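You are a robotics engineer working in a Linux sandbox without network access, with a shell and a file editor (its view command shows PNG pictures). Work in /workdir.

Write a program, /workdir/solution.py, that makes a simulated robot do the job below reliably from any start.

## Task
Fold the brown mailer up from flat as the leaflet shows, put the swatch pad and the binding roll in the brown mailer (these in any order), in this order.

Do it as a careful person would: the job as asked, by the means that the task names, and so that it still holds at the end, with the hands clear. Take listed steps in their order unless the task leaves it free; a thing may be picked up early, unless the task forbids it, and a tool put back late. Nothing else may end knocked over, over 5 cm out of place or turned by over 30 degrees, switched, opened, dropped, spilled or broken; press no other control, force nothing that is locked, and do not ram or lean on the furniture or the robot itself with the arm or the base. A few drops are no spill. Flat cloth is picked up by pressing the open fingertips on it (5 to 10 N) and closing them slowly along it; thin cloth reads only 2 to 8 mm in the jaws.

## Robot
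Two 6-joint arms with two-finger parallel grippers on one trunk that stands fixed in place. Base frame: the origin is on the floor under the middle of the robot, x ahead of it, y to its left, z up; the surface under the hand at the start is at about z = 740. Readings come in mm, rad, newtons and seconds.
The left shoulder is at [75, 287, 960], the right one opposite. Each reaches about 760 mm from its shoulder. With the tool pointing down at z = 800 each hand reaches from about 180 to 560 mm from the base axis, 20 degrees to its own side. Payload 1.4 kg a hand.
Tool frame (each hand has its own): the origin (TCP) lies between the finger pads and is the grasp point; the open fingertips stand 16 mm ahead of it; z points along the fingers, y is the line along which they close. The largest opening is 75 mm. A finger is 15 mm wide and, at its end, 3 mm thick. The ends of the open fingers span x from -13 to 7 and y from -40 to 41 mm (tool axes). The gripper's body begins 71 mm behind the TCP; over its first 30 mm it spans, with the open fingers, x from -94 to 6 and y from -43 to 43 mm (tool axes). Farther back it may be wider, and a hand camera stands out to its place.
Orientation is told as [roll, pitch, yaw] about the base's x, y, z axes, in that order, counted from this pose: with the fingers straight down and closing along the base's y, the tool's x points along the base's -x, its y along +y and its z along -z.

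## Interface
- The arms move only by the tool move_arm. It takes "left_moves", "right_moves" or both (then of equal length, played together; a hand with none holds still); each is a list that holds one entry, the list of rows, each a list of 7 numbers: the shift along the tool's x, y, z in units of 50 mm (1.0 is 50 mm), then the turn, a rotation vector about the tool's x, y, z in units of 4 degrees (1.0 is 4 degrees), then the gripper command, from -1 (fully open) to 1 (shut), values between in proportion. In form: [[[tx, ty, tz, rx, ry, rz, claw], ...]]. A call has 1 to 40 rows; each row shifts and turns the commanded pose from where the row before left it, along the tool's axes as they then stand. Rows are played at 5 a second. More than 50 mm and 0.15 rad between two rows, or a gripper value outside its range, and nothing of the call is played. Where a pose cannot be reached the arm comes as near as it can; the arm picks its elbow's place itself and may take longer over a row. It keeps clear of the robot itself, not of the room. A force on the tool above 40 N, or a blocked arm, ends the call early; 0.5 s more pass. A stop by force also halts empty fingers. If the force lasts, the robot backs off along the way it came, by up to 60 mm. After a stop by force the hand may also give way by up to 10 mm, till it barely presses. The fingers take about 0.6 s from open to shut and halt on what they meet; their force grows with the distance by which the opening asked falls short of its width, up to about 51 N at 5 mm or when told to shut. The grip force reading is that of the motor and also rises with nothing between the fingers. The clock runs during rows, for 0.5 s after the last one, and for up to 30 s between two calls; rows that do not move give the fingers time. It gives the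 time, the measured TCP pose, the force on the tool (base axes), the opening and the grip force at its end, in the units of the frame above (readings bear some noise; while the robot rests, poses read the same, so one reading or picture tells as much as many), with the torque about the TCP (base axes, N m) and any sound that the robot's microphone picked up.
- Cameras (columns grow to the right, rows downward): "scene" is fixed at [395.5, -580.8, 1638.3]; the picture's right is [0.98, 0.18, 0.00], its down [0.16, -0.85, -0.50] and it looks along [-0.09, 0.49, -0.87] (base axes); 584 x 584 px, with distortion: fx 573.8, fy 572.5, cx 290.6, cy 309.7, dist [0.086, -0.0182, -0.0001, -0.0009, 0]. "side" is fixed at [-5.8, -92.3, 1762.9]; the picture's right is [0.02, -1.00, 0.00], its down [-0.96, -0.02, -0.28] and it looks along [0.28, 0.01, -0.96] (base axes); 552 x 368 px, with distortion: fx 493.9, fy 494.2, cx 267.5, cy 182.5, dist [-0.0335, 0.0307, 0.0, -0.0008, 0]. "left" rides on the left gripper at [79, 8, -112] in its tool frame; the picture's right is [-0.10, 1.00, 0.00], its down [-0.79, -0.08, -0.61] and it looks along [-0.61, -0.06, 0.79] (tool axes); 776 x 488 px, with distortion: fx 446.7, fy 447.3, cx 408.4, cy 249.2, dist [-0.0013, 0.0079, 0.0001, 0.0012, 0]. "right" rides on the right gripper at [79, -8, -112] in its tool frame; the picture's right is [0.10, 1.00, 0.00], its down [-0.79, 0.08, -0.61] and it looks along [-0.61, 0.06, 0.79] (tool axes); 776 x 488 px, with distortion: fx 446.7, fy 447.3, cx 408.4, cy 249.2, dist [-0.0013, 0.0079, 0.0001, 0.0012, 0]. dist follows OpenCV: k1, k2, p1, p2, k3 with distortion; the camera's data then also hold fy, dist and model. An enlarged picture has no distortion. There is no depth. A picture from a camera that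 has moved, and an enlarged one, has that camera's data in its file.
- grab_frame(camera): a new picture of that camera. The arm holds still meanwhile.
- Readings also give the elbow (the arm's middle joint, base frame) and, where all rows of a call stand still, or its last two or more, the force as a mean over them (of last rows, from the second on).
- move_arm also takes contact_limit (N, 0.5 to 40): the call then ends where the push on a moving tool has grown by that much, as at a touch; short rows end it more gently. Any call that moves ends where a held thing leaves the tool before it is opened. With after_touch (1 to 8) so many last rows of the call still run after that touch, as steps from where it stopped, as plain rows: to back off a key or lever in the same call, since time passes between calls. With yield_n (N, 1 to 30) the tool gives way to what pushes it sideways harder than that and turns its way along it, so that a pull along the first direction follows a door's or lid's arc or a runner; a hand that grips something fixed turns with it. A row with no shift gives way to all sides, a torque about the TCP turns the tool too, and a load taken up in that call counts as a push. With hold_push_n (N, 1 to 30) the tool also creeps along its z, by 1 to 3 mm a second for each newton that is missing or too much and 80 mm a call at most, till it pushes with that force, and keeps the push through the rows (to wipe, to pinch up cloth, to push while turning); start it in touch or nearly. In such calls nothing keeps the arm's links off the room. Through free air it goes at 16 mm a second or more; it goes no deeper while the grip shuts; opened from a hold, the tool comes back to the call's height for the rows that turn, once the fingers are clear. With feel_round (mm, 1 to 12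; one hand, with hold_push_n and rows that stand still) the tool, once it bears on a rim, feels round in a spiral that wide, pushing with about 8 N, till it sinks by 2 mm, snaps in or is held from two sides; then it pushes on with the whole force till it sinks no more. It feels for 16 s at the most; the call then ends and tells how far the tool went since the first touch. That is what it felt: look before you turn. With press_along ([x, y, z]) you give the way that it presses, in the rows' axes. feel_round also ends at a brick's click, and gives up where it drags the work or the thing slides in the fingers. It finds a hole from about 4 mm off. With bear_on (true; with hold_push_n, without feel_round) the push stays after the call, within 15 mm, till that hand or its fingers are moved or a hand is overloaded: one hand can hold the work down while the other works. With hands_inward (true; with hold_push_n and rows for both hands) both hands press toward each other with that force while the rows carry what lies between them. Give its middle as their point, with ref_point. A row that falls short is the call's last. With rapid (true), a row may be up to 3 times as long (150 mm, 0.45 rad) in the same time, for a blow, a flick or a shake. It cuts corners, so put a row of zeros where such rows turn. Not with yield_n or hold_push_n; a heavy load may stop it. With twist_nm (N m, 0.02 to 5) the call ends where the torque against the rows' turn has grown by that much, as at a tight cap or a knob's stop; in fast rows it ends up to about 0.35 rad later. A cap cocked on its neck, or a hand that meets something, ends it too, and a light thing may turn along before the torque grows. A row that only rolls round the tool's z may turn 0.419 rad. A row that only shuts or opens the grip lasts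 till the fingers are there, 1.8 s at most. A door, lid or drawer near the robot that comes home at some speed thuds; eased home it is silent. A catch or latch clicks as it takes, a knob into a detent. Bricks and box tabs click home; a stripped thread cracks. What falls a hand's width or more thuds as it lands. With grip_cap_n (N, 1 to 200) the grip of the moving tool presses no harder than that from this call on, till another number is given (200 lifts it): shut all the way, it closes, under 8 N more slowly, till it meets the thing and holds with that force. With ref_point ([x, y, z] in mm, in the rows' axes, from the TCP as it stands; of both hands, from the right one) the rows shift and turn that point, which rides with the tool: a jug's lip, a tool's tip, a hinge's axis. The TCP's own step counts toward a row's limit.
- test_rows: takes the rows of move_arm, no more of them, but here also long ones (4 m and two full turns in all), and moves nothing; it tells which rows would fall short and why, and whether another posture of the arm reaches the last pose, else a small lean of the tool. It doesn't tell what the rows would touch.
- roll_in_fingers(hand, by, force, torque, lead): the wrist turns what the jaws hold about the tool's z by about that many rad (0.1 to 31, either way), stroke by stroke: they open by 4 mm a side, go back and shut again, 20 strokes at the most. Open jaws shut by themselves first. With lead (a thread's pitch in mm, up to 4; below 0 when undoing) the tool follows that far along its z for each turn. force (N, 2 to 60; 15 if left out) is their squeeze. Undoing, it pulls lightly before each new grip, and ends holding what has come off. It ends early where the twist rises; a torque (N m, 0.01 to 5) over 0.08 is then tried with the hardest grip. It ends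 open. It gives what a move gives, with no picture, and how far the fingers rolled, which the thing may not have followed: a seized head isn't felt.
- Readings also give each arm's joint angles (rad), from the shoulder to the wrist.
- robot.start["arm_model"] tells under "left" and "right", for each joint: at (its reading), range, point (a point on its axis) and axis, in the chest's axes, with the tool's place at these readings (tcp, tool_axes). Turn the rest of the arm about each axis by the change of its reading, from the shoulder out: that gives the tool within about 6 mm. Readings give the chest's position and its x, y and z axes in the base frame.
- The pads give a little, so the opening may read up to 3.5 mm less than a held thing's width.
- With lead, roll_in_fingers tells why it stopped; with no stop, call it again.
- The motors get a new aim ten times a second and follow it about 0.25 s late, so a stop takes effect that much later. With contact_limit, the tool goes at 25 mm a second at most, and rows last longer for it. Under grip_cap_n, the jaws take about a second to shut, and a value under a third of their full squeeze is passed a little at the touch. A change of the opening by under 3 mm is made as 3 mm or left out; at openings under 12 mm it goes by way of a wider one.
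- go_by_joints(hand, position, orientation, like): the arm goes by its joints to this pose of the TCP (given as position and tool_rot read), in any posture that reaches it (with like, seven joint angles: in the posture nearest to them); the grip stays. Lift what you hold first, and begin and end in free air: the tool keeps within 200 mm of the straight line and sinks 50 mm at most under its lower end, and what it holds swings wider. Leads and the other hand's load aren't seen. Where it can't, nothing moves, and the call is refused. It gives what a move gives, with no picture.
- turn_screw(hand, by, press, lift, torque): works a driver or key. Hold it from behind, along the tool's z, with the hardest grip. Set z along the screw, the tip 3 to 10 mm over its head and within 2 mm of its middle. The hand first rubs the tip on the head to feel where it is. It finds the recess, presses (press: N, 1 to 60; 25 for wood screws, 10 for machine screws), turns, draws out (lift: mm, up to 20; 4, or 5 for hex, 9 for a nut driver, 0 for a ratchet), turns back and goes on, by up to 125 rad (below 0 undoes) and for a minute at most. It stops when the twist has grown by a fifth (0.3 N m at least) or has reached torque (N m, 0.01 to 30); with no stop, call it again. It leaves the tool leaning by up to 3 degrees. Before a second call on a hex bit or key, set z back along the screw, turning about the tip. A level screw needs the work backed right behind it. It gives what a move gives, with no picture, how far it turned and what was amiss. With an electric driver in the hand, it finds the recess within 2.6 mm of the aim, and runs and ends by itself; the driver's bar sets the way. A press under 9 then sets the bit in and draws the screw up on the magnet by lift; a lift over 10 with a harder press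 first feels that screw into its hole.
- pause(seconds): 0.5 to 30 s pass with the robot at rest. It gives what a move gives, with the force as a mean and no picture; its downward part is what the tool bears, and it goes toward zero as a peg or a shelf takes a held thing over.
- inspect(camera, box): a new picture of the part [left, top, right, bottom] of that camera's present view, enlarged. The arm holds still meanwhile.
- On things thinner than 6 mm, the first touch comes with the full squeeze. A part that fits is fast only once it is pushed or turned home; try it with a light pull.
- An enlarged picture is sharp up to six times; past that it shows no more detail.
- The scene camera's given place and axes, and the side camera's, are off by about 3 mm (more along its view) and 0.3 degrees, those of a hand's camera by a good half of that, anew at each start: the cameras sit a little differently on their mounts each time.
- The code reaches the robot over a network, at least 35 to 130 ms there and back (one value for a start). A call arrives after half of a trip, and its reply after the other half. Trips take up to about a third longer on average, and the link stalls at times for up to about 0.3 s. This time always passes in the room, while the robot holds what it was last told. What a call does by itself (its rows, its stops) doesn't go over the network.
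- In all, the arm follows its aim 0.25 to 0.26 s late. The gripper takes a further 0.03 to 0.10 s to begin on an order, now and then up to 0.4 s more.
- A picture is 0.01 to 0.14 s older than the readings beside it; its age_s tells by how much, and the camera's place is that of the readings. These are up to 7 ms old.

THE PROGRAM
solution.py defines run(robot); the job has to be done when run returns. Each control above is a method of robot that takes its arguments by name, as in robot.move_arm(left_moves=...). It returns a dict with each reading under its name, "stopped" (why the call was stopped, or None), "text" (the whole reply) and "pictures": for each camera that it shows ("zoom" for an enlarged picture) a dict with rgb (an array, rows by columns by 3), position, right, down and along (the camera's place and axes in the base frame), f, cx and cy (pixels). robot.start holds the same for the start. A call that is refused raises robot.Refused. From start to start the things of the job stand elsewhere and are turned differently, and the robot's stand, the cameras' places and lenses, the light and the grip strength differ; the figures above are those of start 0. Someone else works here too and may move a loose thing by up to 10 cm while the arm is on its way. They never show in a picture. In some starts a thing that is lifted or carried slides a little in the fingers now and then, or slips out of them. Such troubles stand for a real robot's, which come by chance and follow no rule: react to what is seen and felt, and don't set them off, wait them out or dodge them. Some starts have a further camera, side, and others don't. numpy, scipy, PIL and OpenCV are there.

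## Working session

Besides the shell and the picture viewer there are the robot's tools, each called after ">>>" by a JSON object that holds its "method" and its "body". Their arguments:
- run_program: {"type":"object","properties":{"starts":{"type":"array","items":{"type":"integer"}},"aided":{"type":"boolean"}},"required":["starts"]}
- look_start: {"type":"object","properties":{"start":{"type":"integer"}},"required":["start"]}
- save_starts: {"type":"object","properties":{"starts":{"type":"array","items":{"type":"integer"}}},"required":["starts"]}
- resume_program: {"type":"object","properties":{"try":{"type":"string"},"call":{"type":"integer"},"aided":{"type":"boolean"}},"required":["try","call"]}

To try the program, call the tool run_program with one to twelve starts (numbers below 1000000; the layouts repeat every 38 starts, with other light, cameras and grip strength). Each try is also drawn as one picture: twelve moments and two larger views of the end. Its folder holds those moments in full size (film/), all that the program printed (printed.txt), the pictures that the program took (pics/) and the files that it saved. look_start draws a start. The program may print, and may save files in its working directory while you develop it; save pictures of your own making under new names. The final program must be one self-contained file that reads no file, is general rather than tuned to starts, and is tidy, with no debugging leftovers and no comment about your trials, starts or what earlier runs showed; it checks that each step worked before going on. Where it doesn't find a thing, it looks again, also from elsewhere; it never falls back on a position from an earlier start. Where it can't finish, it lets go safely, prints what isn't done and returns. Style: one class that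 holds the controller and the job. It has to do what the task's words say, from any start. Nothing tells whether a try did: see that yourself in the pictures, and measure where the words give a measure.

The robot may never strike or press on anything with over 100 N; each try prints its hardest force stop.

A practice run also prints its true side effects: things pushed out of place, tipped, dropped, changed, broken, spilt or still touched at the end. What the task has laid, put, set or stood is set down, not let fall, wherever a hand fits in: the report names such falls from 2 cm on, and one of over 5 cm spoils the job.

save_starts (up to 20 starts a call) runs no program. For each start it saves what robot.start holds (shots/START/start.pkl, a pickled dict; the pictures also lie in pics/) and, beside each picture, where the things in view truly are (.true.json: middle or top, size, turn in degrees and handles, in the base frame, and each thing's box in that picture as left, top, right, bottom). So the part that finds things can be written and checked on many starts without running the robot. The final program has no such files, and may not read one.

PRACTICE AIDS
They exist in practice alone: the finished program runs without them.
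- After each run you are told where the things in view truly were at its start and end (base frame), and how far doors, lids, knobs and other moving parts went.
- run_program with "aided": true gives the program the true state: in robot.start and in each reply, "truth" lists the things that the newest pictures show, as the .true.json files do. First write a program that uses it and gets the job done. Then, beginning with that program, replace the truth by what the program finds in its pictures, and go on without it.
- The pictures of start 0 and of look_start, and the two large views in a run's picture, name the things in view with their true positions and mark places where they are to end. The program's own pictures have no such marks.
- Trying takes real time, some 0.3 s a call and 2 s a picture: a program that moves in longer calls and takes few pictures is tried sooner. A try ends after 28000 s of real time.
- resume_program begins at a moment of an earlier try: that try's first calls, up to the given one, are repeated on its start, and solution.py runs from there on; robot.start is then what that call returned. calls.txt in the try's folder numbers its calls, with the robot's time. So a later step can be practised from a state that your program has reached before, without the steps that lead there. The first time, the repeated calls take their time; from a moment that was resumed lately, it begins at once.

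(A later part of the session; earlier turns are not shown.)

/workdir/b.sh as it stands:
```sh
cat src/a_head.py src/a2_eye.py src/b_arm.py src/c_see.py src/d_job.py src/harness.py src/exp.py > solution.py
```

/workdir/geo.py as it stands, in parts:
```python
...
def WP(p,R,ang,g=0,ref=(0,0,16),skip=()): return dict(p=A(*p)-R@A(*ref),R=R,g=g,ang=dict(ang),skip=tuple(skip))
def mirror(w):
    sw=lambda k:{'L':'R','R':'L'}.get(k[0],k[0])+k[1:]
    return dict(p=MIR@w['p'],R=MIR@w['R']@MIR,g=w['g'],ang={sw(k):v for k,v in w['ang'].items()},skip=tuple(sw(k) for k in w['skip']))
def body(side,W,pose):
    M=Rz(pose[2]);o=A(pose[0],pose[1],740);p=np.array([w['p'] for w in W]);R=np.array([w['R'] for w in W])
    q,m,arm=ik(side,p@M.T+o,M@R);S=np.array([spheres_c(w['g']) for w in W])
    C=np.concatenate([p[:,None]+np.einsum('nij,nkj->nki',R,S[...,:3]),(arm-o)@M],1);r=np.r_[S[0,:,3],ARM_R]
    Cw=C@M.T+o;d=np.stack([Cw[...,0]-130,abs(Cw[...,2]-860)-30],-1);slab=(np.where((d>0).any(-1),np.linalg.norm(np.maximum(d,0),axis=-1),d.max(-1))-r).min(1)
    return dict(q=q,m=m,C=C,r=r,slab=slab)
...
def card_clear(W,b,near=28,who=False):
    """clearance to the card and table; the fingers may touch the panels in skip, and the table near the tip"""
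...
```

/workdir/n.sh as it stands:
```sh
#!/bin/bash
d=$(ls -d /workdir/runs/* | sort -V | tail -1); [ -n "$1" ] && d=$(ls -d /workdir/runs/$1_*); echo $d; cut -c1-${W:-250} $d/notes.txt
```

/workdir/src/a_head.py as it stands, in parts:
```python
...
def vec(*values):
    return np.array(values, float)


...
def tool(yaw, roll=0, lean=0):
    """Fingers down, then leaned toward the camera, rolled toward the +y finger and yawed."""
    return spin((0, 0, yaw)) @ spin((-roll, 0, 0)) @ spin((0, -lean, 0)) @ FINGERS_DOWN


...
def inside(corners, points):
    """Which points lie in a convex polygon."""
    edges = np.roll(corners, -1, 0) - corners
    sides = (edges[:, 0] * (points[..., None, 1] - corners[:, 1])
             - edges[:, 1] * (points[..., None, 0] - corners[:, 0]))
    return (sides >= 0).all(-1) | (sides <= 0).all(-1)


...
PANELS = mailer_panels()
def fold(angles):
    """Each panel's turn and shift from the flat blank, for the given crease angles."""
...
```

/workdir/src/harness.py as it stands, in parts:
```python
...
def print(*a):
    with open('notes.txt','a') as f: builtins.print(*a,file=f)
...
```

```bash
cd /workdir; W=135 ./n.sh
```

```text
/workdir/runs/076_start25
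resumed /workdir/runs/075_start25/states.pkl 4
== stage 4 at 154.0
[159] look0: l(-16,50,90) e(-2,0,0) F(-2,2,0) g50/0 Lbe=-36 front=19 back=93 Rbe=-36 lid=-7  
[162] hold: l(17,38,9) e(0,-1,0) F(1,2,24) g50/0   
[162] look1: r(-135,110,110) e(0,0,0) F(0,1,0) g0/40   
[165] behind: r(-133,68,5) e(-1,1,0) F(0,1,1) g0/40   
[166] -124 0: r(-124,67,6) e(0,0,1) F(0,1,1) g0/41   
[166]   holder: l(16,38,9) e(-1,-1,0) F(1,3,25) g50/0   
[167] -120 1: r(-118,66,8) e(2,-1,3) F(-2,0,0) g0/40   
[167]   holder: l(16,38,9) e(-1,-1,0) F(0,2,24) g50/0   
[168] -117 2: r(-119,67,6) e(-2,0,1) F(-3,1,-1) g0/40 front=18  
[168]   holder: l(16,38,9) e(0,-1,0) F(1,2,24) g50/0   
[170] -115 3: r(-119,67,5) e(-4,0,0) F(-5,2,1) g0/40   
[170]   holder: l(16,38,9) e(0,-1,0) F(1,2,23) g50/0   
[171] -115 4: r(-119,68,5) e(-4,1,0) F(-4,1,2) g0/40   
[171]   holder: l(16,38,9) e(0,-1,0) F(1,1,23) g50/0   
[172] -115 5: r(-119,68,5) e(-4,1,0) F(-6,1,1) g0/40   
[172]   holder: l(16,38,9) e(0,-1,0) F(1,1,25) g50/0   
[174] leg [-106.   67.   21.] [4. 0. 4.]: r(-113,68,19) e(-7,1,-2) F(-7,1,-1) g0/40 front=33  
[176] leg [-86.  67.  40.] [ 7. -1.  0.]: r(-85,69,42) e(0,2,1) F(-6,2,-2) g0/39 front=68 M[1.5 0.1 0.7] 
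[177] leg [-69.  67.  45.] [ 8. -2. -4.]: r(-68,68,46) e(1,1,1) F(-6,0,2) g0/40 front=87 M[1.6 0.1 0.7] 
[179] leg [-54.  67.  45.] [ 8. -3. -6.]: r(-53,68,44) e(1,1,0) F(-5,0,2) g0/40 front=107 M[1.6 0.  0.7] 
[180] leg [-40.  67.  38.] [ 7. -3. -8.]: r(-39,67,38) e(1,0,0) F(-5,1,3) g0/40 front=128 M[1.8 0.  0.7] 
[181] over136 r46 f6 short1.5: r(-37,67,37) e(-2,0,0) F(-3,-1,3) g0/40 front=131 M[ 1.8 -0.1  0.8] 
[183] over142 r46 f8 short2.0: r(-34,66,34) e(-3,-1,0) F(-5,1,8) g0/40 Lfe=-4 front=137 Rfe=-4 M[ 1.7 -0.   0.8] 
[184] over146 r45 f10 short2.1: r(-32,66,31) e(-3,-1,1) F(-7,1,10) g0/40 Lfe=-14 front=142 Rfe=-14 M[ 1.7 -0.   0.8] 
[185] over149 r45 f13 short2.0: r(-30,65,30) e(-2,-2,1) F(-7,0,13) g0/40 Lfe=-22 front=145 Rfe=-22 M[ 1.8 -0.   0.7] 
[187] over149 r45 f15 short0.9: r(-29,65,29) e(-1,-2,0) F(-8,-2,12) g0/40 Lfe=-28 front=147 Rfe=-28 M[ 1.7 -0.1  0.8] 
[188] over149 r45 f16 short0.9: r(-29,65,29) e(-2,-2,0) F(-8,-1,12) g0/40  M[ 1.8 -0.1  0.7] 
[204] held: r(-29,65,29) e(-1,-2,0) F(-5,-2,12) g0/40 Lfe=-33 Rfe=-33 M[ 2.1 -0.2  0.8] 
[207] look2: r(-96,91,100) e(-1,1,0) F(2,-2,-2) g0/40 Lfe=-16 front=88 Rfe=-16 M[ 2.1 -0.1  0.8] 
== stage 5 at 207.2
[214] look3: r(111,180,94) e(0,0,2) F(2,0,1) g0/40   
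[216] behind: r(110,125,43) e(-1,1,0) F(-3,0,1) g0/40   
[218] leg [ 75. 152.  40.] [-2.  0. -0.]: r(70,150,40) e(-4,-2,0) F(4,0,0) g0/40 back=92 Rbe=8  
[219] leg [ 39. 136.  38.] [-0. -2. -1.]: r(41,138,39) e(2,1,1) F(4,0,-2) g0/40 Rbe=42  
[220] leg [ 24. 107.  37.] [ 1. -3. -1.]: r(24,106,38) e(1,-1,1) F(1,0,-2) g0/40 Rbe=93  
[222] leg [32. 76. 38.] [ 2. -2. -1.]: r(34,76,41) e(2,0,4) F(-2,3,0) g0/40 back=85 Rbe=133  
[223] leg [38. 70. 38.] [ 4. -2. -3.]: r(39,71,39) e(0,1,1) F(-2,2,0) g0/40 back=82 Rbe=140  
[224] leg [42. 67. 38.] [ 5. -3. -4.]: r(42,68,39) e(-1,1,1) F(-2,2,0) g0/40 Rbe=145  
[224] leg [42. 67. 38.] [ 6. -4. -5.]: r(41,68,36) e(-1,1,-2) F(-3,1,1) g0/40   
[237] held: r(41,68,36) e(-1,1,-2) F(0,-1,1) g0/40   
[240] look4: r(18,154,107) e(0,0,0) F(1,-2,-2) g0/40 Rbe=86  
[244] look5: r(-100,135,94) e(0,0,1) F(-2,2,1) g0/40   
[246] behind: r(-100,125,40) e(0,0,1) F(0,0,2) g0/41   
[247] leg [-70. 141.  39.] [2. 0. 0.]: r(-65,141,42) e(4,0,2) F(-2,0,1) g0/40 front=90 Rfe=5  
[248] leg [-44. 135.  40.] [ 1. -2. -1.]: r(-52,138,38) e(-8,3,-2) F(-5,3,0) g0/40 front=96 Rfe=21  
[250] leg [-26. 109.  41.] [ 1. -3. -2.]: r(-52,124,33) e(-26,16,-8) F(-10,8,3) g0/40 front=102 Rt=2 Ro=-3  
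[251] leg [-33.  78.  40.] [ 4. -7. -5.]: r(-48,88,34) e(-15,10,-7) F(-7,6,1) g0/40  M[5.6 4.9 3.2] 
[252] leg [-40.  71.  40.] [ 6. -9. -5.]: r(-49,76,36) e(-9,5,-4) F(-4,5,0) g0/40 front=105 M[5.6 4.9 3.2] 
[253] leg [-45.  68.  40.] [  7. -10.  -5.]: r(-49,67,38) e(-4,-1,-2) F(-2,3,2) g0/40  M[5.5 5.  3.3] 
[254] leg [-45.  68.  40.] [ 8. -9. -4.]: r(-48,65,40) e(-3,-2,0) F(-6,3,0) g0/41 Rfe=19 M[5.7 4.8 3.3] 
[266] held: r(-47,64,40) e(-2,-3,0) F(-5,2,-1) g0/40 Rfe=13 M[5.7 4.8 3.3] 
[269] look6: r(-42,155,110) e(-2,0,0) F(0,-1,-1) g0/40 front=88 Rfe=4 Rt=1 Ro=0 M[6.5 3.9 3.7] 
== stage 6 at 269.1
```

```bash
cd /workdir; cat > t42.py <<'E'
exec(open('dry.py').read().split("if __name__")[0])
from scipy.spatial.distance import cdist
np.set_printoptions(precision=0,suppress=True,linewidth=200)
POSES=[(378,-22,8),(378,130,12),(385,280,10),(420,0,15),(420,260,15)]
wall=sys.argv[1];s=1 if wall=='back' else -1;ear=f'left {wall} ear';E='Lbe' if s>0 else 'Lfe';H=15
back=np.arange(0,66.,2);half=np.interp(back,(0,10,25,45,65),(2.5,4,7,14,22))
FIN=np.vstack([np.c_[x,y,-back] for x in(5.5+0*back,-6-back) for y in(half,-half)])
AN=[-45,-22,0,20,40,60,80,100,120,140,158];FR={a:fold({wall:90,ear:a})[ear] for a in AN}
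def contact(a,r,R):
    T,S=FR[a];f=FIN@R.T@T+(s*(64+H),100+r,0);o=inside(PANELS[ear].corners,f);z=np.where(o,f[:,2],-99);k=z.argmax()
    w=np.exp((z-z[k])/1.5);c=(f*w[:,None]).sum(0)/w.sum()
    return T@(s*(64+H),100+r,-z[k])+S,abs(c[0])-64,c[1]-100
hold={1:geo.mirror(geo.WP(vec(15,40,5),tool(-32,0,42),{},50)),-1:geo.WP(vec(16,40,5),tool(-10,0,34),{},50)}
HB={(k,q):geo.body(-k,[hold[k]],q) for k in(1,-1) for q in POSES}
K=[-45,0,50,100,158]
def ev(X,verbose=False):
    W=[];lev=[]
    for a in AN:
        *t,r=[np.interp(a,K,c) for c in X.T];R=tool(*t);p,zc,rc=contact(a,r,R);lev.append(zc/max(rc,3))
        W.append(geo.WP(p,R,{'B':90,'F':90,'Lbe':90 if s<0 else a,'Lfe':a if s<0 else -18},0,skip=(E,)))
    ik=[];hh=[];sl=[]
    for k in(1,-1):
        Wk=W if k>0 else [geo.mirror(w) for w in W]
        for q in POSES:
            b=geo.body(k,Wk,q);ik.append(b['m']);sl.append(b['slab'])
            if q in (POSES[0],POSES[2]):
                h=HB[k,q];hh.append((cdist(b['C'][:,30:].reshape(-1,3),h['C'][0,30:]).reshape(len(W),-1,len(h['r'])-30)-b['r'][30:,None]-h['r'][30:]).min((1,2)))
            if k>0 and q==POSES[1]: cc=geo.card_clear(W,b)
    ik,hh,sl=np.min(ik,0),np.min(hh,0),np.min(sl,0);lev=np.array(lev)
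    if verbose: print('lev',lev*100,'\nik',ik,'\nhands',hh,'\nslab',sl,'\ncard',cc)
    pen=lambda x,l:(np.maximum(0,l-x)**1.3).sum()
    return (lev**2).sum()*6+.1*(pen(ik,20)+pen(hh,18)+pen(sl,20)+2*pen(cc,8))+(np.diff(X[:,:3],axis=0)**2).sum()/2500
X=np.array([(77,47,-19,50),(41,43,9,50),(18,39,30,45),(22,38,35,40),(28,36,39,40)] if s>0 else [(-79,-20,25,50),(-82,-18,30,50),(-85,-8,35,45),(-88,0,38,42),(-88,8,40,42)],float)
rng=np.random.default_rng(0);c=ev(X,True);import time;t0=time.time()
while time.time()-t0<200:
    sg=rng.choice([2,5,10]);D=rng.normal(size=X.shape)*sg*(rng.random((5,1))<.4)*(1,1,1,.3);Y=X+D;Y[:,3]=np.clip(Y[:,3],36,(50,50,48,45,45));d=ev(Y)
    if d<c: X,c=Y,d
print(wall,c,np.c_[K,X].round().astype(int).tolist());ev(X.round(),True)
E
export OMP_NUM_THREADS=1; python3 t42.py back > o1.txt & python3 t42.py front > o2.txt; wait; tail -6 o1.txt; tail -6 o2.txt
```

```text
back 17.11899352328837 [[-45, 59, 65, -6, 50], [0, 38, 62, -7, 50], [50, 28, 65, -2, 48], [100, 27, 53, 13, 45], [158, 40, 52, 29, 45]]
lev [64. 36. 38. 34. 33. 33. 34. 34. 34. 36. 42.] 
ik [14. 35. 45. 63. 70. 61. 67. 60. 42. 23. 24.] 
hands [ 68. 143. 184. 180. 171. 158. 139. 117.  93.  66.  38.] 
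slab [126. 136. 124. 102.  87.  77.  71.  66.  43.  34.  36.] 
card [-6.  8. 10.  9.  8. 11. 16. 16. 16.  9.  8.]
front 18.90790842827342 [[-45, -83, -22, -3, 50], [0, -83, -19, 22, 50], [50, -66, -10, 53, 48], [100, -50, 29, 52, 45], [158, -72, 32, 52, 43]]
lev [40. 40. 45. 77. 62. 57. 54. 43. 40. 40. 47.] 
ik [19. 31. 19. 21. 22. 36. 62. 77. 66. 45. 27.] 
hands [ 46.  82.  97. 114. 123. 119. 111. 107.  92.  79.  70.] 
slab [ 18.  32.  53.  61.  57.  59.  82.  80.  92. 102. 109.] 
card [36. 29. 17. 16. 15.  9.  9.  9.  8.  8.  8.]
```

```bash
cd /workdir; python3 - <<'E'
s=open('t42.py').read()
s=s.replace("AN=[-45,-22,0,20,40,60,80,100,120,140,158]","AN=[-40,-20,0,15,30,50,75,100,120,140,158]").replace("K=[-45,","K=[-40,")
s=s.replace("(lev**2).sum()*6","(lev**2*(.5,.5,1,2,2,2,1,1,1,1,1)).sum()*6")
s=s.replace("[(77,47,-19,50),(41,43,9,50),(18,39,30,45),(22,38,35,40),(28,36,39,40)]","[(62,65,-12,50),(38,62,-7,50),(28,62,0,48),(27,53,13,45),(40,52,29,45)]")
s=s.replace("[(-79,-20,25,50),(-82,-18,30,50),(-85,-8,35,45),(-88,0,38,42),(-88,8,40,42)]","[(-85,-22,0,50),(-95,-25,25,50),(-115,-25,25,48),(-100,-5,52,45),(-80,25,52,43)]")
open('t42.py','w').write(s)
E
export OMP_NUM_THREADS=1; python3 t42.py back > o1.txt & python3 t42.py front > o2.txt; wait; tail -6 o1.txt; tail -6 o2.txt
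```

```text
back 16.58499675415532 [[-40, 62, 67, -7, 50], [0, 35, 59, -8, 50], [50, 23, 64, -6, 48], [100, 26, 59, 12, 45], [158, 45, 51, 26, 45]]
lev [53. 35. 38. 34. 33. 33. 33. 34. 34. 35. 41.] 
ik [20. 37. 29. 39. 45. 46. 68. 42. 26. 17. 43.] 
hands [ 71. 148. 183. 182. 176. 167. 146. 122.  98.  65.  33.] 
slab [129. 136. 129. 113. 101.  92.  74.  59.  36.  32.  41.] 
card [-6.  8. 13. 12. 10.  7. 13. 16. 16.  8.  8.]
front 26.79253624463871 [[-40, -84, -22, 5, 50], [0, -85, -21, 20, 50], [50, -67, -10, 53, 48], [100, -52, 28, 52, 45], [158, -76, 29, 52, 45]]
lev [42. 39. 41. 73. 71. 56. 56. 44. 41. 39. 43.] 
ik [19. 21. 16. 17. 17. 20. 59. 81. 60. 37. 18.] 
hands [ 69.  86.  95. 108. 119. 127. 112. 106.  89.  75.  63.] 
slab [ 20.  34.  54.  61.  69.  43.  80.  83.  97. 109. 119.] 
card [37. 28. 17. 16. 15.  8.  9.  9.  8.  7.  9.]
```

```bash
cd /workdir; cat > t43.py <<'E'
import sys;sys.argv=['','front']
exec(open('t42.py').read().split("X=np.array([(62")[0])
for a in (15,30,50,75):
  res=[]
  for yaw in range(-130,-19,10):
    for roll in range(-40,41,5):
      for lean in range(0,60,8):
        R=tool(yaw,roll,lean);p,zc,rc=contact(a,49,R)
        if zc/rc>.42: continue
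        W=[geo.WP(p,R,{},0)];b=[geo.body(k,W if k>0 else [geo.mirror(W[0])],q) for k in(1,-1) for q in POSES]
        ik=np.array([x['m'][0] for x in b]);sl=min(x['slab'][0] for x in b);res.append((min(ik.min(),sl),yaw,roll,lean,round(zc/rc,2),ik,round(sl)))
  for r in sorted(res,key=lambda r:-r[0])[:4]: print(a,*r[1:])
E
python3 t43.py
```

```text
15 -100 -40 0 0.41 [ 97.  -2.  -2. 114.   5.  42. 142. 114.  84. 128.] 19
15 -100 -30 8 0.41 [ 89.   9. -10. 105.  40.  62. 153. 113.  98. 116.] 47
15 -100 -35 8 0.39 [ 79.  -7. -14.  95.  24.  46. 137. 128.  96. 133.] 31
15 -100 -40 8 0.38 [ 70. -19. -18.  86.  10.  32. 124. 141.  81. 149.] 17
30 -40 40 56 0.42 [  1.  61.  98.  -1.  84.  91. 128. 136.  87. 158.] 22
30 -20 40 48 0.42 [ -4.  19. 101.   4. 104.  78. 114. 149. 130. 175.] 7
30 -30 40 56 0.4 [-52.  26.  86. -44.  82.  82.  83. 116. 105. 146.] -3
30 -20 35 56 0.42 [-65. -23.  89. -46.  82.  50.  62. 120. 114. 136.] -18
50 -50 40 56 0.4 [ 67.  82.  87.  69.  90.  82. 118. 154.  81. 114.] 69
50 -40 40 48 0.42 [ 65.  90. 115.  70. 103. 105. 142. 152. 102. 113.] 52
50 -60 40 56 0.42 [ 94.  84.  43.  96.  88.  81.  96. 128.  83.  82.] 84
50 -30 40 48 0.41 [ 46.  55. 105.  52. 101. 116. 149. 171. 114. 138.] 43
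75 -50 40 56 0.39 [ 80.  85. 100.  75.  85.  86. 124. 134.  82.  97.] 81
75 -50 35 56 0.41 [ 75.  88. 101.  80.  90.  96. 137. 138.  91. 102.] 77
75 -60 35 56 0.42 [ 99.  88.  77. 103.  99.  87. 111. 114.  87.  73.] 96
75 -50 40 48 0.4 [103. 101.  97. 108. 108. 100. 124. 108.  99.  67.] 80
```

```bash
cd /workdir; python3 - <<'E'
s=open('t42.py').read()
s=s.replace("    for k in(1,-1):\n        Wk","    for k in KS:\n        Wk").replace("if k>0 and q==POSES[1]: cc=geo.card_clear(W,b)","if q==POSES[1]: cc=geo.card_clear(Wk,b)")
s=s.replace("wall=sys.argv[1];","KS=eval(sys.argv[2]);wall=sys.argv[1];")
a=s.index("X=np.array([(62");b=s.index("rng=")
s=s[:a]+"X=np.array(eval(sys.argv[3]),float)\n"+s[b:].replace("<200","<150")
open('t42.py','w').write(s)
E
export OMP_NUM_THREADS=1; python3 t42.py front "[1]" "[(60,25,0,50),(70,20,-15,50),(70,5,-25,48),(70,0,-25,45),(70,-10,-25,43)]" > o1.txt & python3 t42.py front "[-1]" "[(-85,-22,5,50),(-95,-28,15,50),(-110,-35,15,48),(-100,-15,48,45),(-80,25,52,43)]" > o2.txt; wait; tail -6 o1.txt; tail -6 o2.txt
```

```text
front 9.496116946875066 [[-40, 64, 11, -41, 50], [0, 48, 19, -40, 50], [50, 38, 25, -38, 48], [100, 56, 18, -38, 45], [158, 65, 4, -40, 45]]
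lev [25. 23. 23. 24. 24. 26. 44. 45. 44. 45. 48.] 
ik [ 62.  93.  68.  57.  48.  40.  65.  95. 103.  86.  64.] 
hands [160. 171. 173. 170. 164. 152. 138. 123. 107.  91.  80.] 
slab [ 54.  67.  81.  95. 109. 125. 139. 147. 158. 165. 157.] 
card [8. 8. 8. 8. 8. 7. 8. 9. 9. 8. 8.]
front 14.359505452235492 [[-40, -81, -25, 52, 50], [0, -89, -36, 51, 50], [50, -95, -46, 50, 48], [100, -83, 9, 53, 45], [158, -72, 32, 51, 45]]
lev [31. 28. 26. 27. 29. 39. 59. 58. 52. 41. 44.] 
ik [20. 33. 30. 23. 20. 21. 72. 40. 26. 21. 22.] 
hands [152. 161. 164. 160. 153. 141. 117.  93.  79.  69.  66.] 
slab [ 44.  53.  62.  70.  76.  77. 155. 168. 154. 146. 143.] 
card [ 9. 10. 10. 10.  9.  9. 11.  8.  9.  8.  9.]
```

```bash
cd /workdir/src; ls; cat b.sh; cat a_head.py; cat exp.py
```

```text
a2_eye.py
a_head.py
b_arm.py
c_see.py
d_job.py
exp.py
harness.py
"""Folds the mailer up from its flat blank and packs the swatch pad and the binding roll.

Lengths are in mm, forces in N and angles in degrees, except for joint angles. Moves are
written in the mailer's frame: u toward the lid, v toward the moving hand's own side, z up.
"""
from collections import namedtuple
from functools import lru_cache

import cv2
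import numpy as np
from scipy.optimize import least_squares
from scipy.spatial.transform import Rotation

HANDS = ('left', 'right')
SIDE = {'left': 1, 'right': -1}
TABLE = 740.0
CARD = 2.8
JAWS = 75.0
UP = np.array([0.0, 0.0, 1.0])
TIP = (0, 0, 16)
FINGERS_DOWN = np.diag([-1.0, 1.0, -1.0])

# The arm: link lengths, joint ranges, the motors' stiffness (N m / rad) and the joints' sag
# beyond the motors (degrees / N m).
UPPER_ARM, FOREARM, FOREARM_KINK, WRIST = 264.0, 252.2, 0.2408, 74.0
WRIST_TO_TCP = np.array([43.8, 0.0, 166.4])
JOINT_MIN = np.array([-2.58, -1.53, 0.035, -1.535, -1.535, -2.059])
JOINT_MAX = np.array([2.58, 2.05, 3.05, 1.535, 1.535, 2.059])
STIFFNESS = np.array([300.0, 330.0, 400.0, 17.0, 15.0, 9.0])
SAG = np.array([0.07, 0.075, 0.02, 0.55, 0.7, 0.7])

# The likely size of each error of an arm: joint zeros, sag and play of the joints,
# turn and shift of the arm's foot, turn and shift of the hand's camera.
ARM_ERRORS = np.r_[[2.5] * 6, 1e-3, 0.02, 0.03, 0.2, 0.25, 0.2, [1e-3] * 3, 0.3, 0.2, 0.2,
                   1, 1, 0.4, 6, 6, 5, [0.2] * 3, 1.5, 1.5, 2]

# The places, and the tool's yaw, roll and lean, from which the hands view the flat blank.
SURVEY = (((-30, 150, 170), (0, 0, -5)), ((0, 160, 110), (0, -12, 20)),
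          ((-10, 120, 100), (0, 35, 10)), ((40, 120, 120), (40, 45, -10)),
          ((0, 140, 150), (35, 10, 0)), ((10, 90, 120), (-10, 20, 35)),
          ((-10, 140, 150), (-45, 0, 5)), ((-40, 110, 100), (-80, -15, 30)),
          ((0, 130, 120), (-95, -45, 5)), ((40, 140, 110), (-90, 20, 0)),
          ((20, 170, 170), (-85, 0, -10)))

# One waypoint: the tool point `ref` goes to `point`, and the tool pushes there with `push`.
Step = namedtuple('Step', 'point turn opening push ref speed rows',
                  defaults=(None, None, (0, 0, 0), TIP, 30, 1))
Push = namedtuple('Push', 'force ref')
NO_PUSH = Push(np.zeros(3), np.zeros(3))
Panel = namedtuple('Panel', 'parent hinge axis corners')
View = namedtuple('View', 'position axes focal centre dist colour card table')
Edges = namedtuple('Edges', 'chosen flat pixels across')
Fit = namedtuple('Fit', 'view pose angles edges pose_doubt angle_doubt')


class Trouble(Exception):
    """A step did not work."""


def vec(*values):
    return np.array(values, float)


def spin(vector):
    """The rotation matrix of a rotation vector in degrees."""
    return cv2.Rodrigues(np.radians(np.asarray(vector, float)))[0]


def spin_of(matrix):
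    return Rotation.from_matrix(matrix).as_rotvec(degrees=True)


def tool(yaw, roll=0, lean=0):
    """Fingers down, then leaned toward the camera, rolled toward the +y finger and yawed."""
    return spin((0, 0, yaw)) @ spin((-roll, 0, 0)) @ spin((0, -lean, 0)) @ FINGERS_DOWN


def blend(x, table):
    """Interpolates the rows of a table whose first column is x."""
    table = np.array(table, float)
    return np.array([np.interp(x, table[:, 0], column) for column in table[:, 1:].T])


def inside(corners, points):
    """Which points lie in a convex polygon."""
    edges = np.roll(corners, -1, 0) - corners
    sides = (edges[:, 0] * (points[..., None, 1] - corners[:, 1])
             - edges[:, 1] * (points[..., None, 0] - corners[:, 0]))
    return (sides >= 0).all(-1) | (sides <= 0).all(-1)


def mailer_panels():
    """The panels of the flat blank, each with the hinge that joins it to its parent."""
    def across(*half):
        return np.array(half + tuple((u, -v) for u, v in half[::-1]), float)

    panels = {
        'floor': Panel(None, None, None, across((-64, 103.3), (64, 103.3))),
        'front': Panel('floor', (-64, 0), (0, 1), across((-122, 101.4), (-64, 101.4))),
        'back': Panel('floor', (64, 0), (0, -1), across((64, 101.4), (122, 101.4))),
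        'lid': Panel('back', (122, 0), (0, -1), across((122, 93), (247, 93))),
        'tuck': Panel('lid', (247, 0), (0, -1),
                      across((247, 88), (278, 88), (288, 85), (295.5, 77), (299, 65)))}
    ear = [(67, 100), (120, 100), (117.7, 135), (104, 161), (70, 161), (67, 157)]
    wing = [(126, 92), (129, 104), (138, 117), (155, 129.5), (178, 142), (223, 142), (240, 92)]
    for hand, s in SIDE.items():
        for name, parent, hinge, corners in (
                ('front ear', 'front', 100, [(-u, v) for u, v in ear]),
                ('back ear', 'back', 100, ear),
                ('wing', 'lid', 92, wing),
                ('outer', 'floor', 103.3,
                 [(-65.4, 103.3), (65.4, 103.3), (65.4, 161.3), (-65.4, 161.3)]),
                ('top', f'{hand} outer', 161.3,
                 [(-65.4, 161.3), (65.4, 161.3), (62, 168), (-62, 168)]),
                ('inner', f'{hand} top', 168, [(-62, 168), (62, 168), (58.7, 225), (-58.7, 225)]),
                ('back tab', f'{hand} inner', 225,
                 [(22, 225), (47, 225), (45.5, 228), (23.5, 228)]),
                ('front tab', f'{hand} inner', 225,
                 [(-22, 225), (-47, 225), (-45.5, 228), (-23.5, 228)])):
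            panels[f'{hand} {name}'] = Panel(parent, (0, s * hinge), (s, 0),
                                             np.array(corners) * (1.0, s))
    return panels


PANELS = mailer_panels()


def fold(angles):
    """Each panel's turn and shift from the flat blank, for the given crease angles."""
    frames = {'floor': (np.eye(3), np.zeros(3))}
    for name, panel in list(PANELS.items())[1:]:
        turn = spin(vec(*panel.axis, 0) * angles.get(name, 0))
        hinge = vec(*panel.hinge, CARD / 2)
        parent_turn, parent_shift = frames[panel.parent]
        frames[name] = parent_turn @ turn, parent_shift + parent_turn @ (hinge - turn @ hinge)
    return frames


def touch(names, angles, spot, turn):
    """Where the tip is when the shut fingers bear on the panels' outside, over a flat spot."""
    back = np.arange(66.0)
    half = np.interp(back, (0, 10, 25, 45, 65), (2.5, 4, 7, 14, 22))
    finger = np.vstack([np.c_[x, y, -back] for x in (5.5 + 0 * back, -6 - back)
                        for y in (half, -half)])
    panel_turn, panel_shift = fold(angles)[names[0]]
    finger = finger @ turn.T @ panel_turn + (*spot, 0)
    over = np.any([inside(PANELS[name].corners, finger) for name in names], 0)
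    return panel_turn @ (*spot, -finger[over, 2].max()) + panel_shift


LAST=5
def setup(j):
    j.use_truth=True;old=j.follow
    def follow(hand,*legs):
        if 'x' not in j.__dict__:
            j.x=1;s=legs[0][0]
            for u,f in ((-124,0),(-120,1),(-117,2),(-115,3),(-115,4),(-115,5)):
                j.move(hand,s._replace(point=vec(u,67,5),push=s.push*f/5,rows=3));j.note(f'{u} {f}');j.hand='left';j.note('  holder')
        old(hand,*legs)
    j.follow=followcat: b.sh: No such file or directory
```

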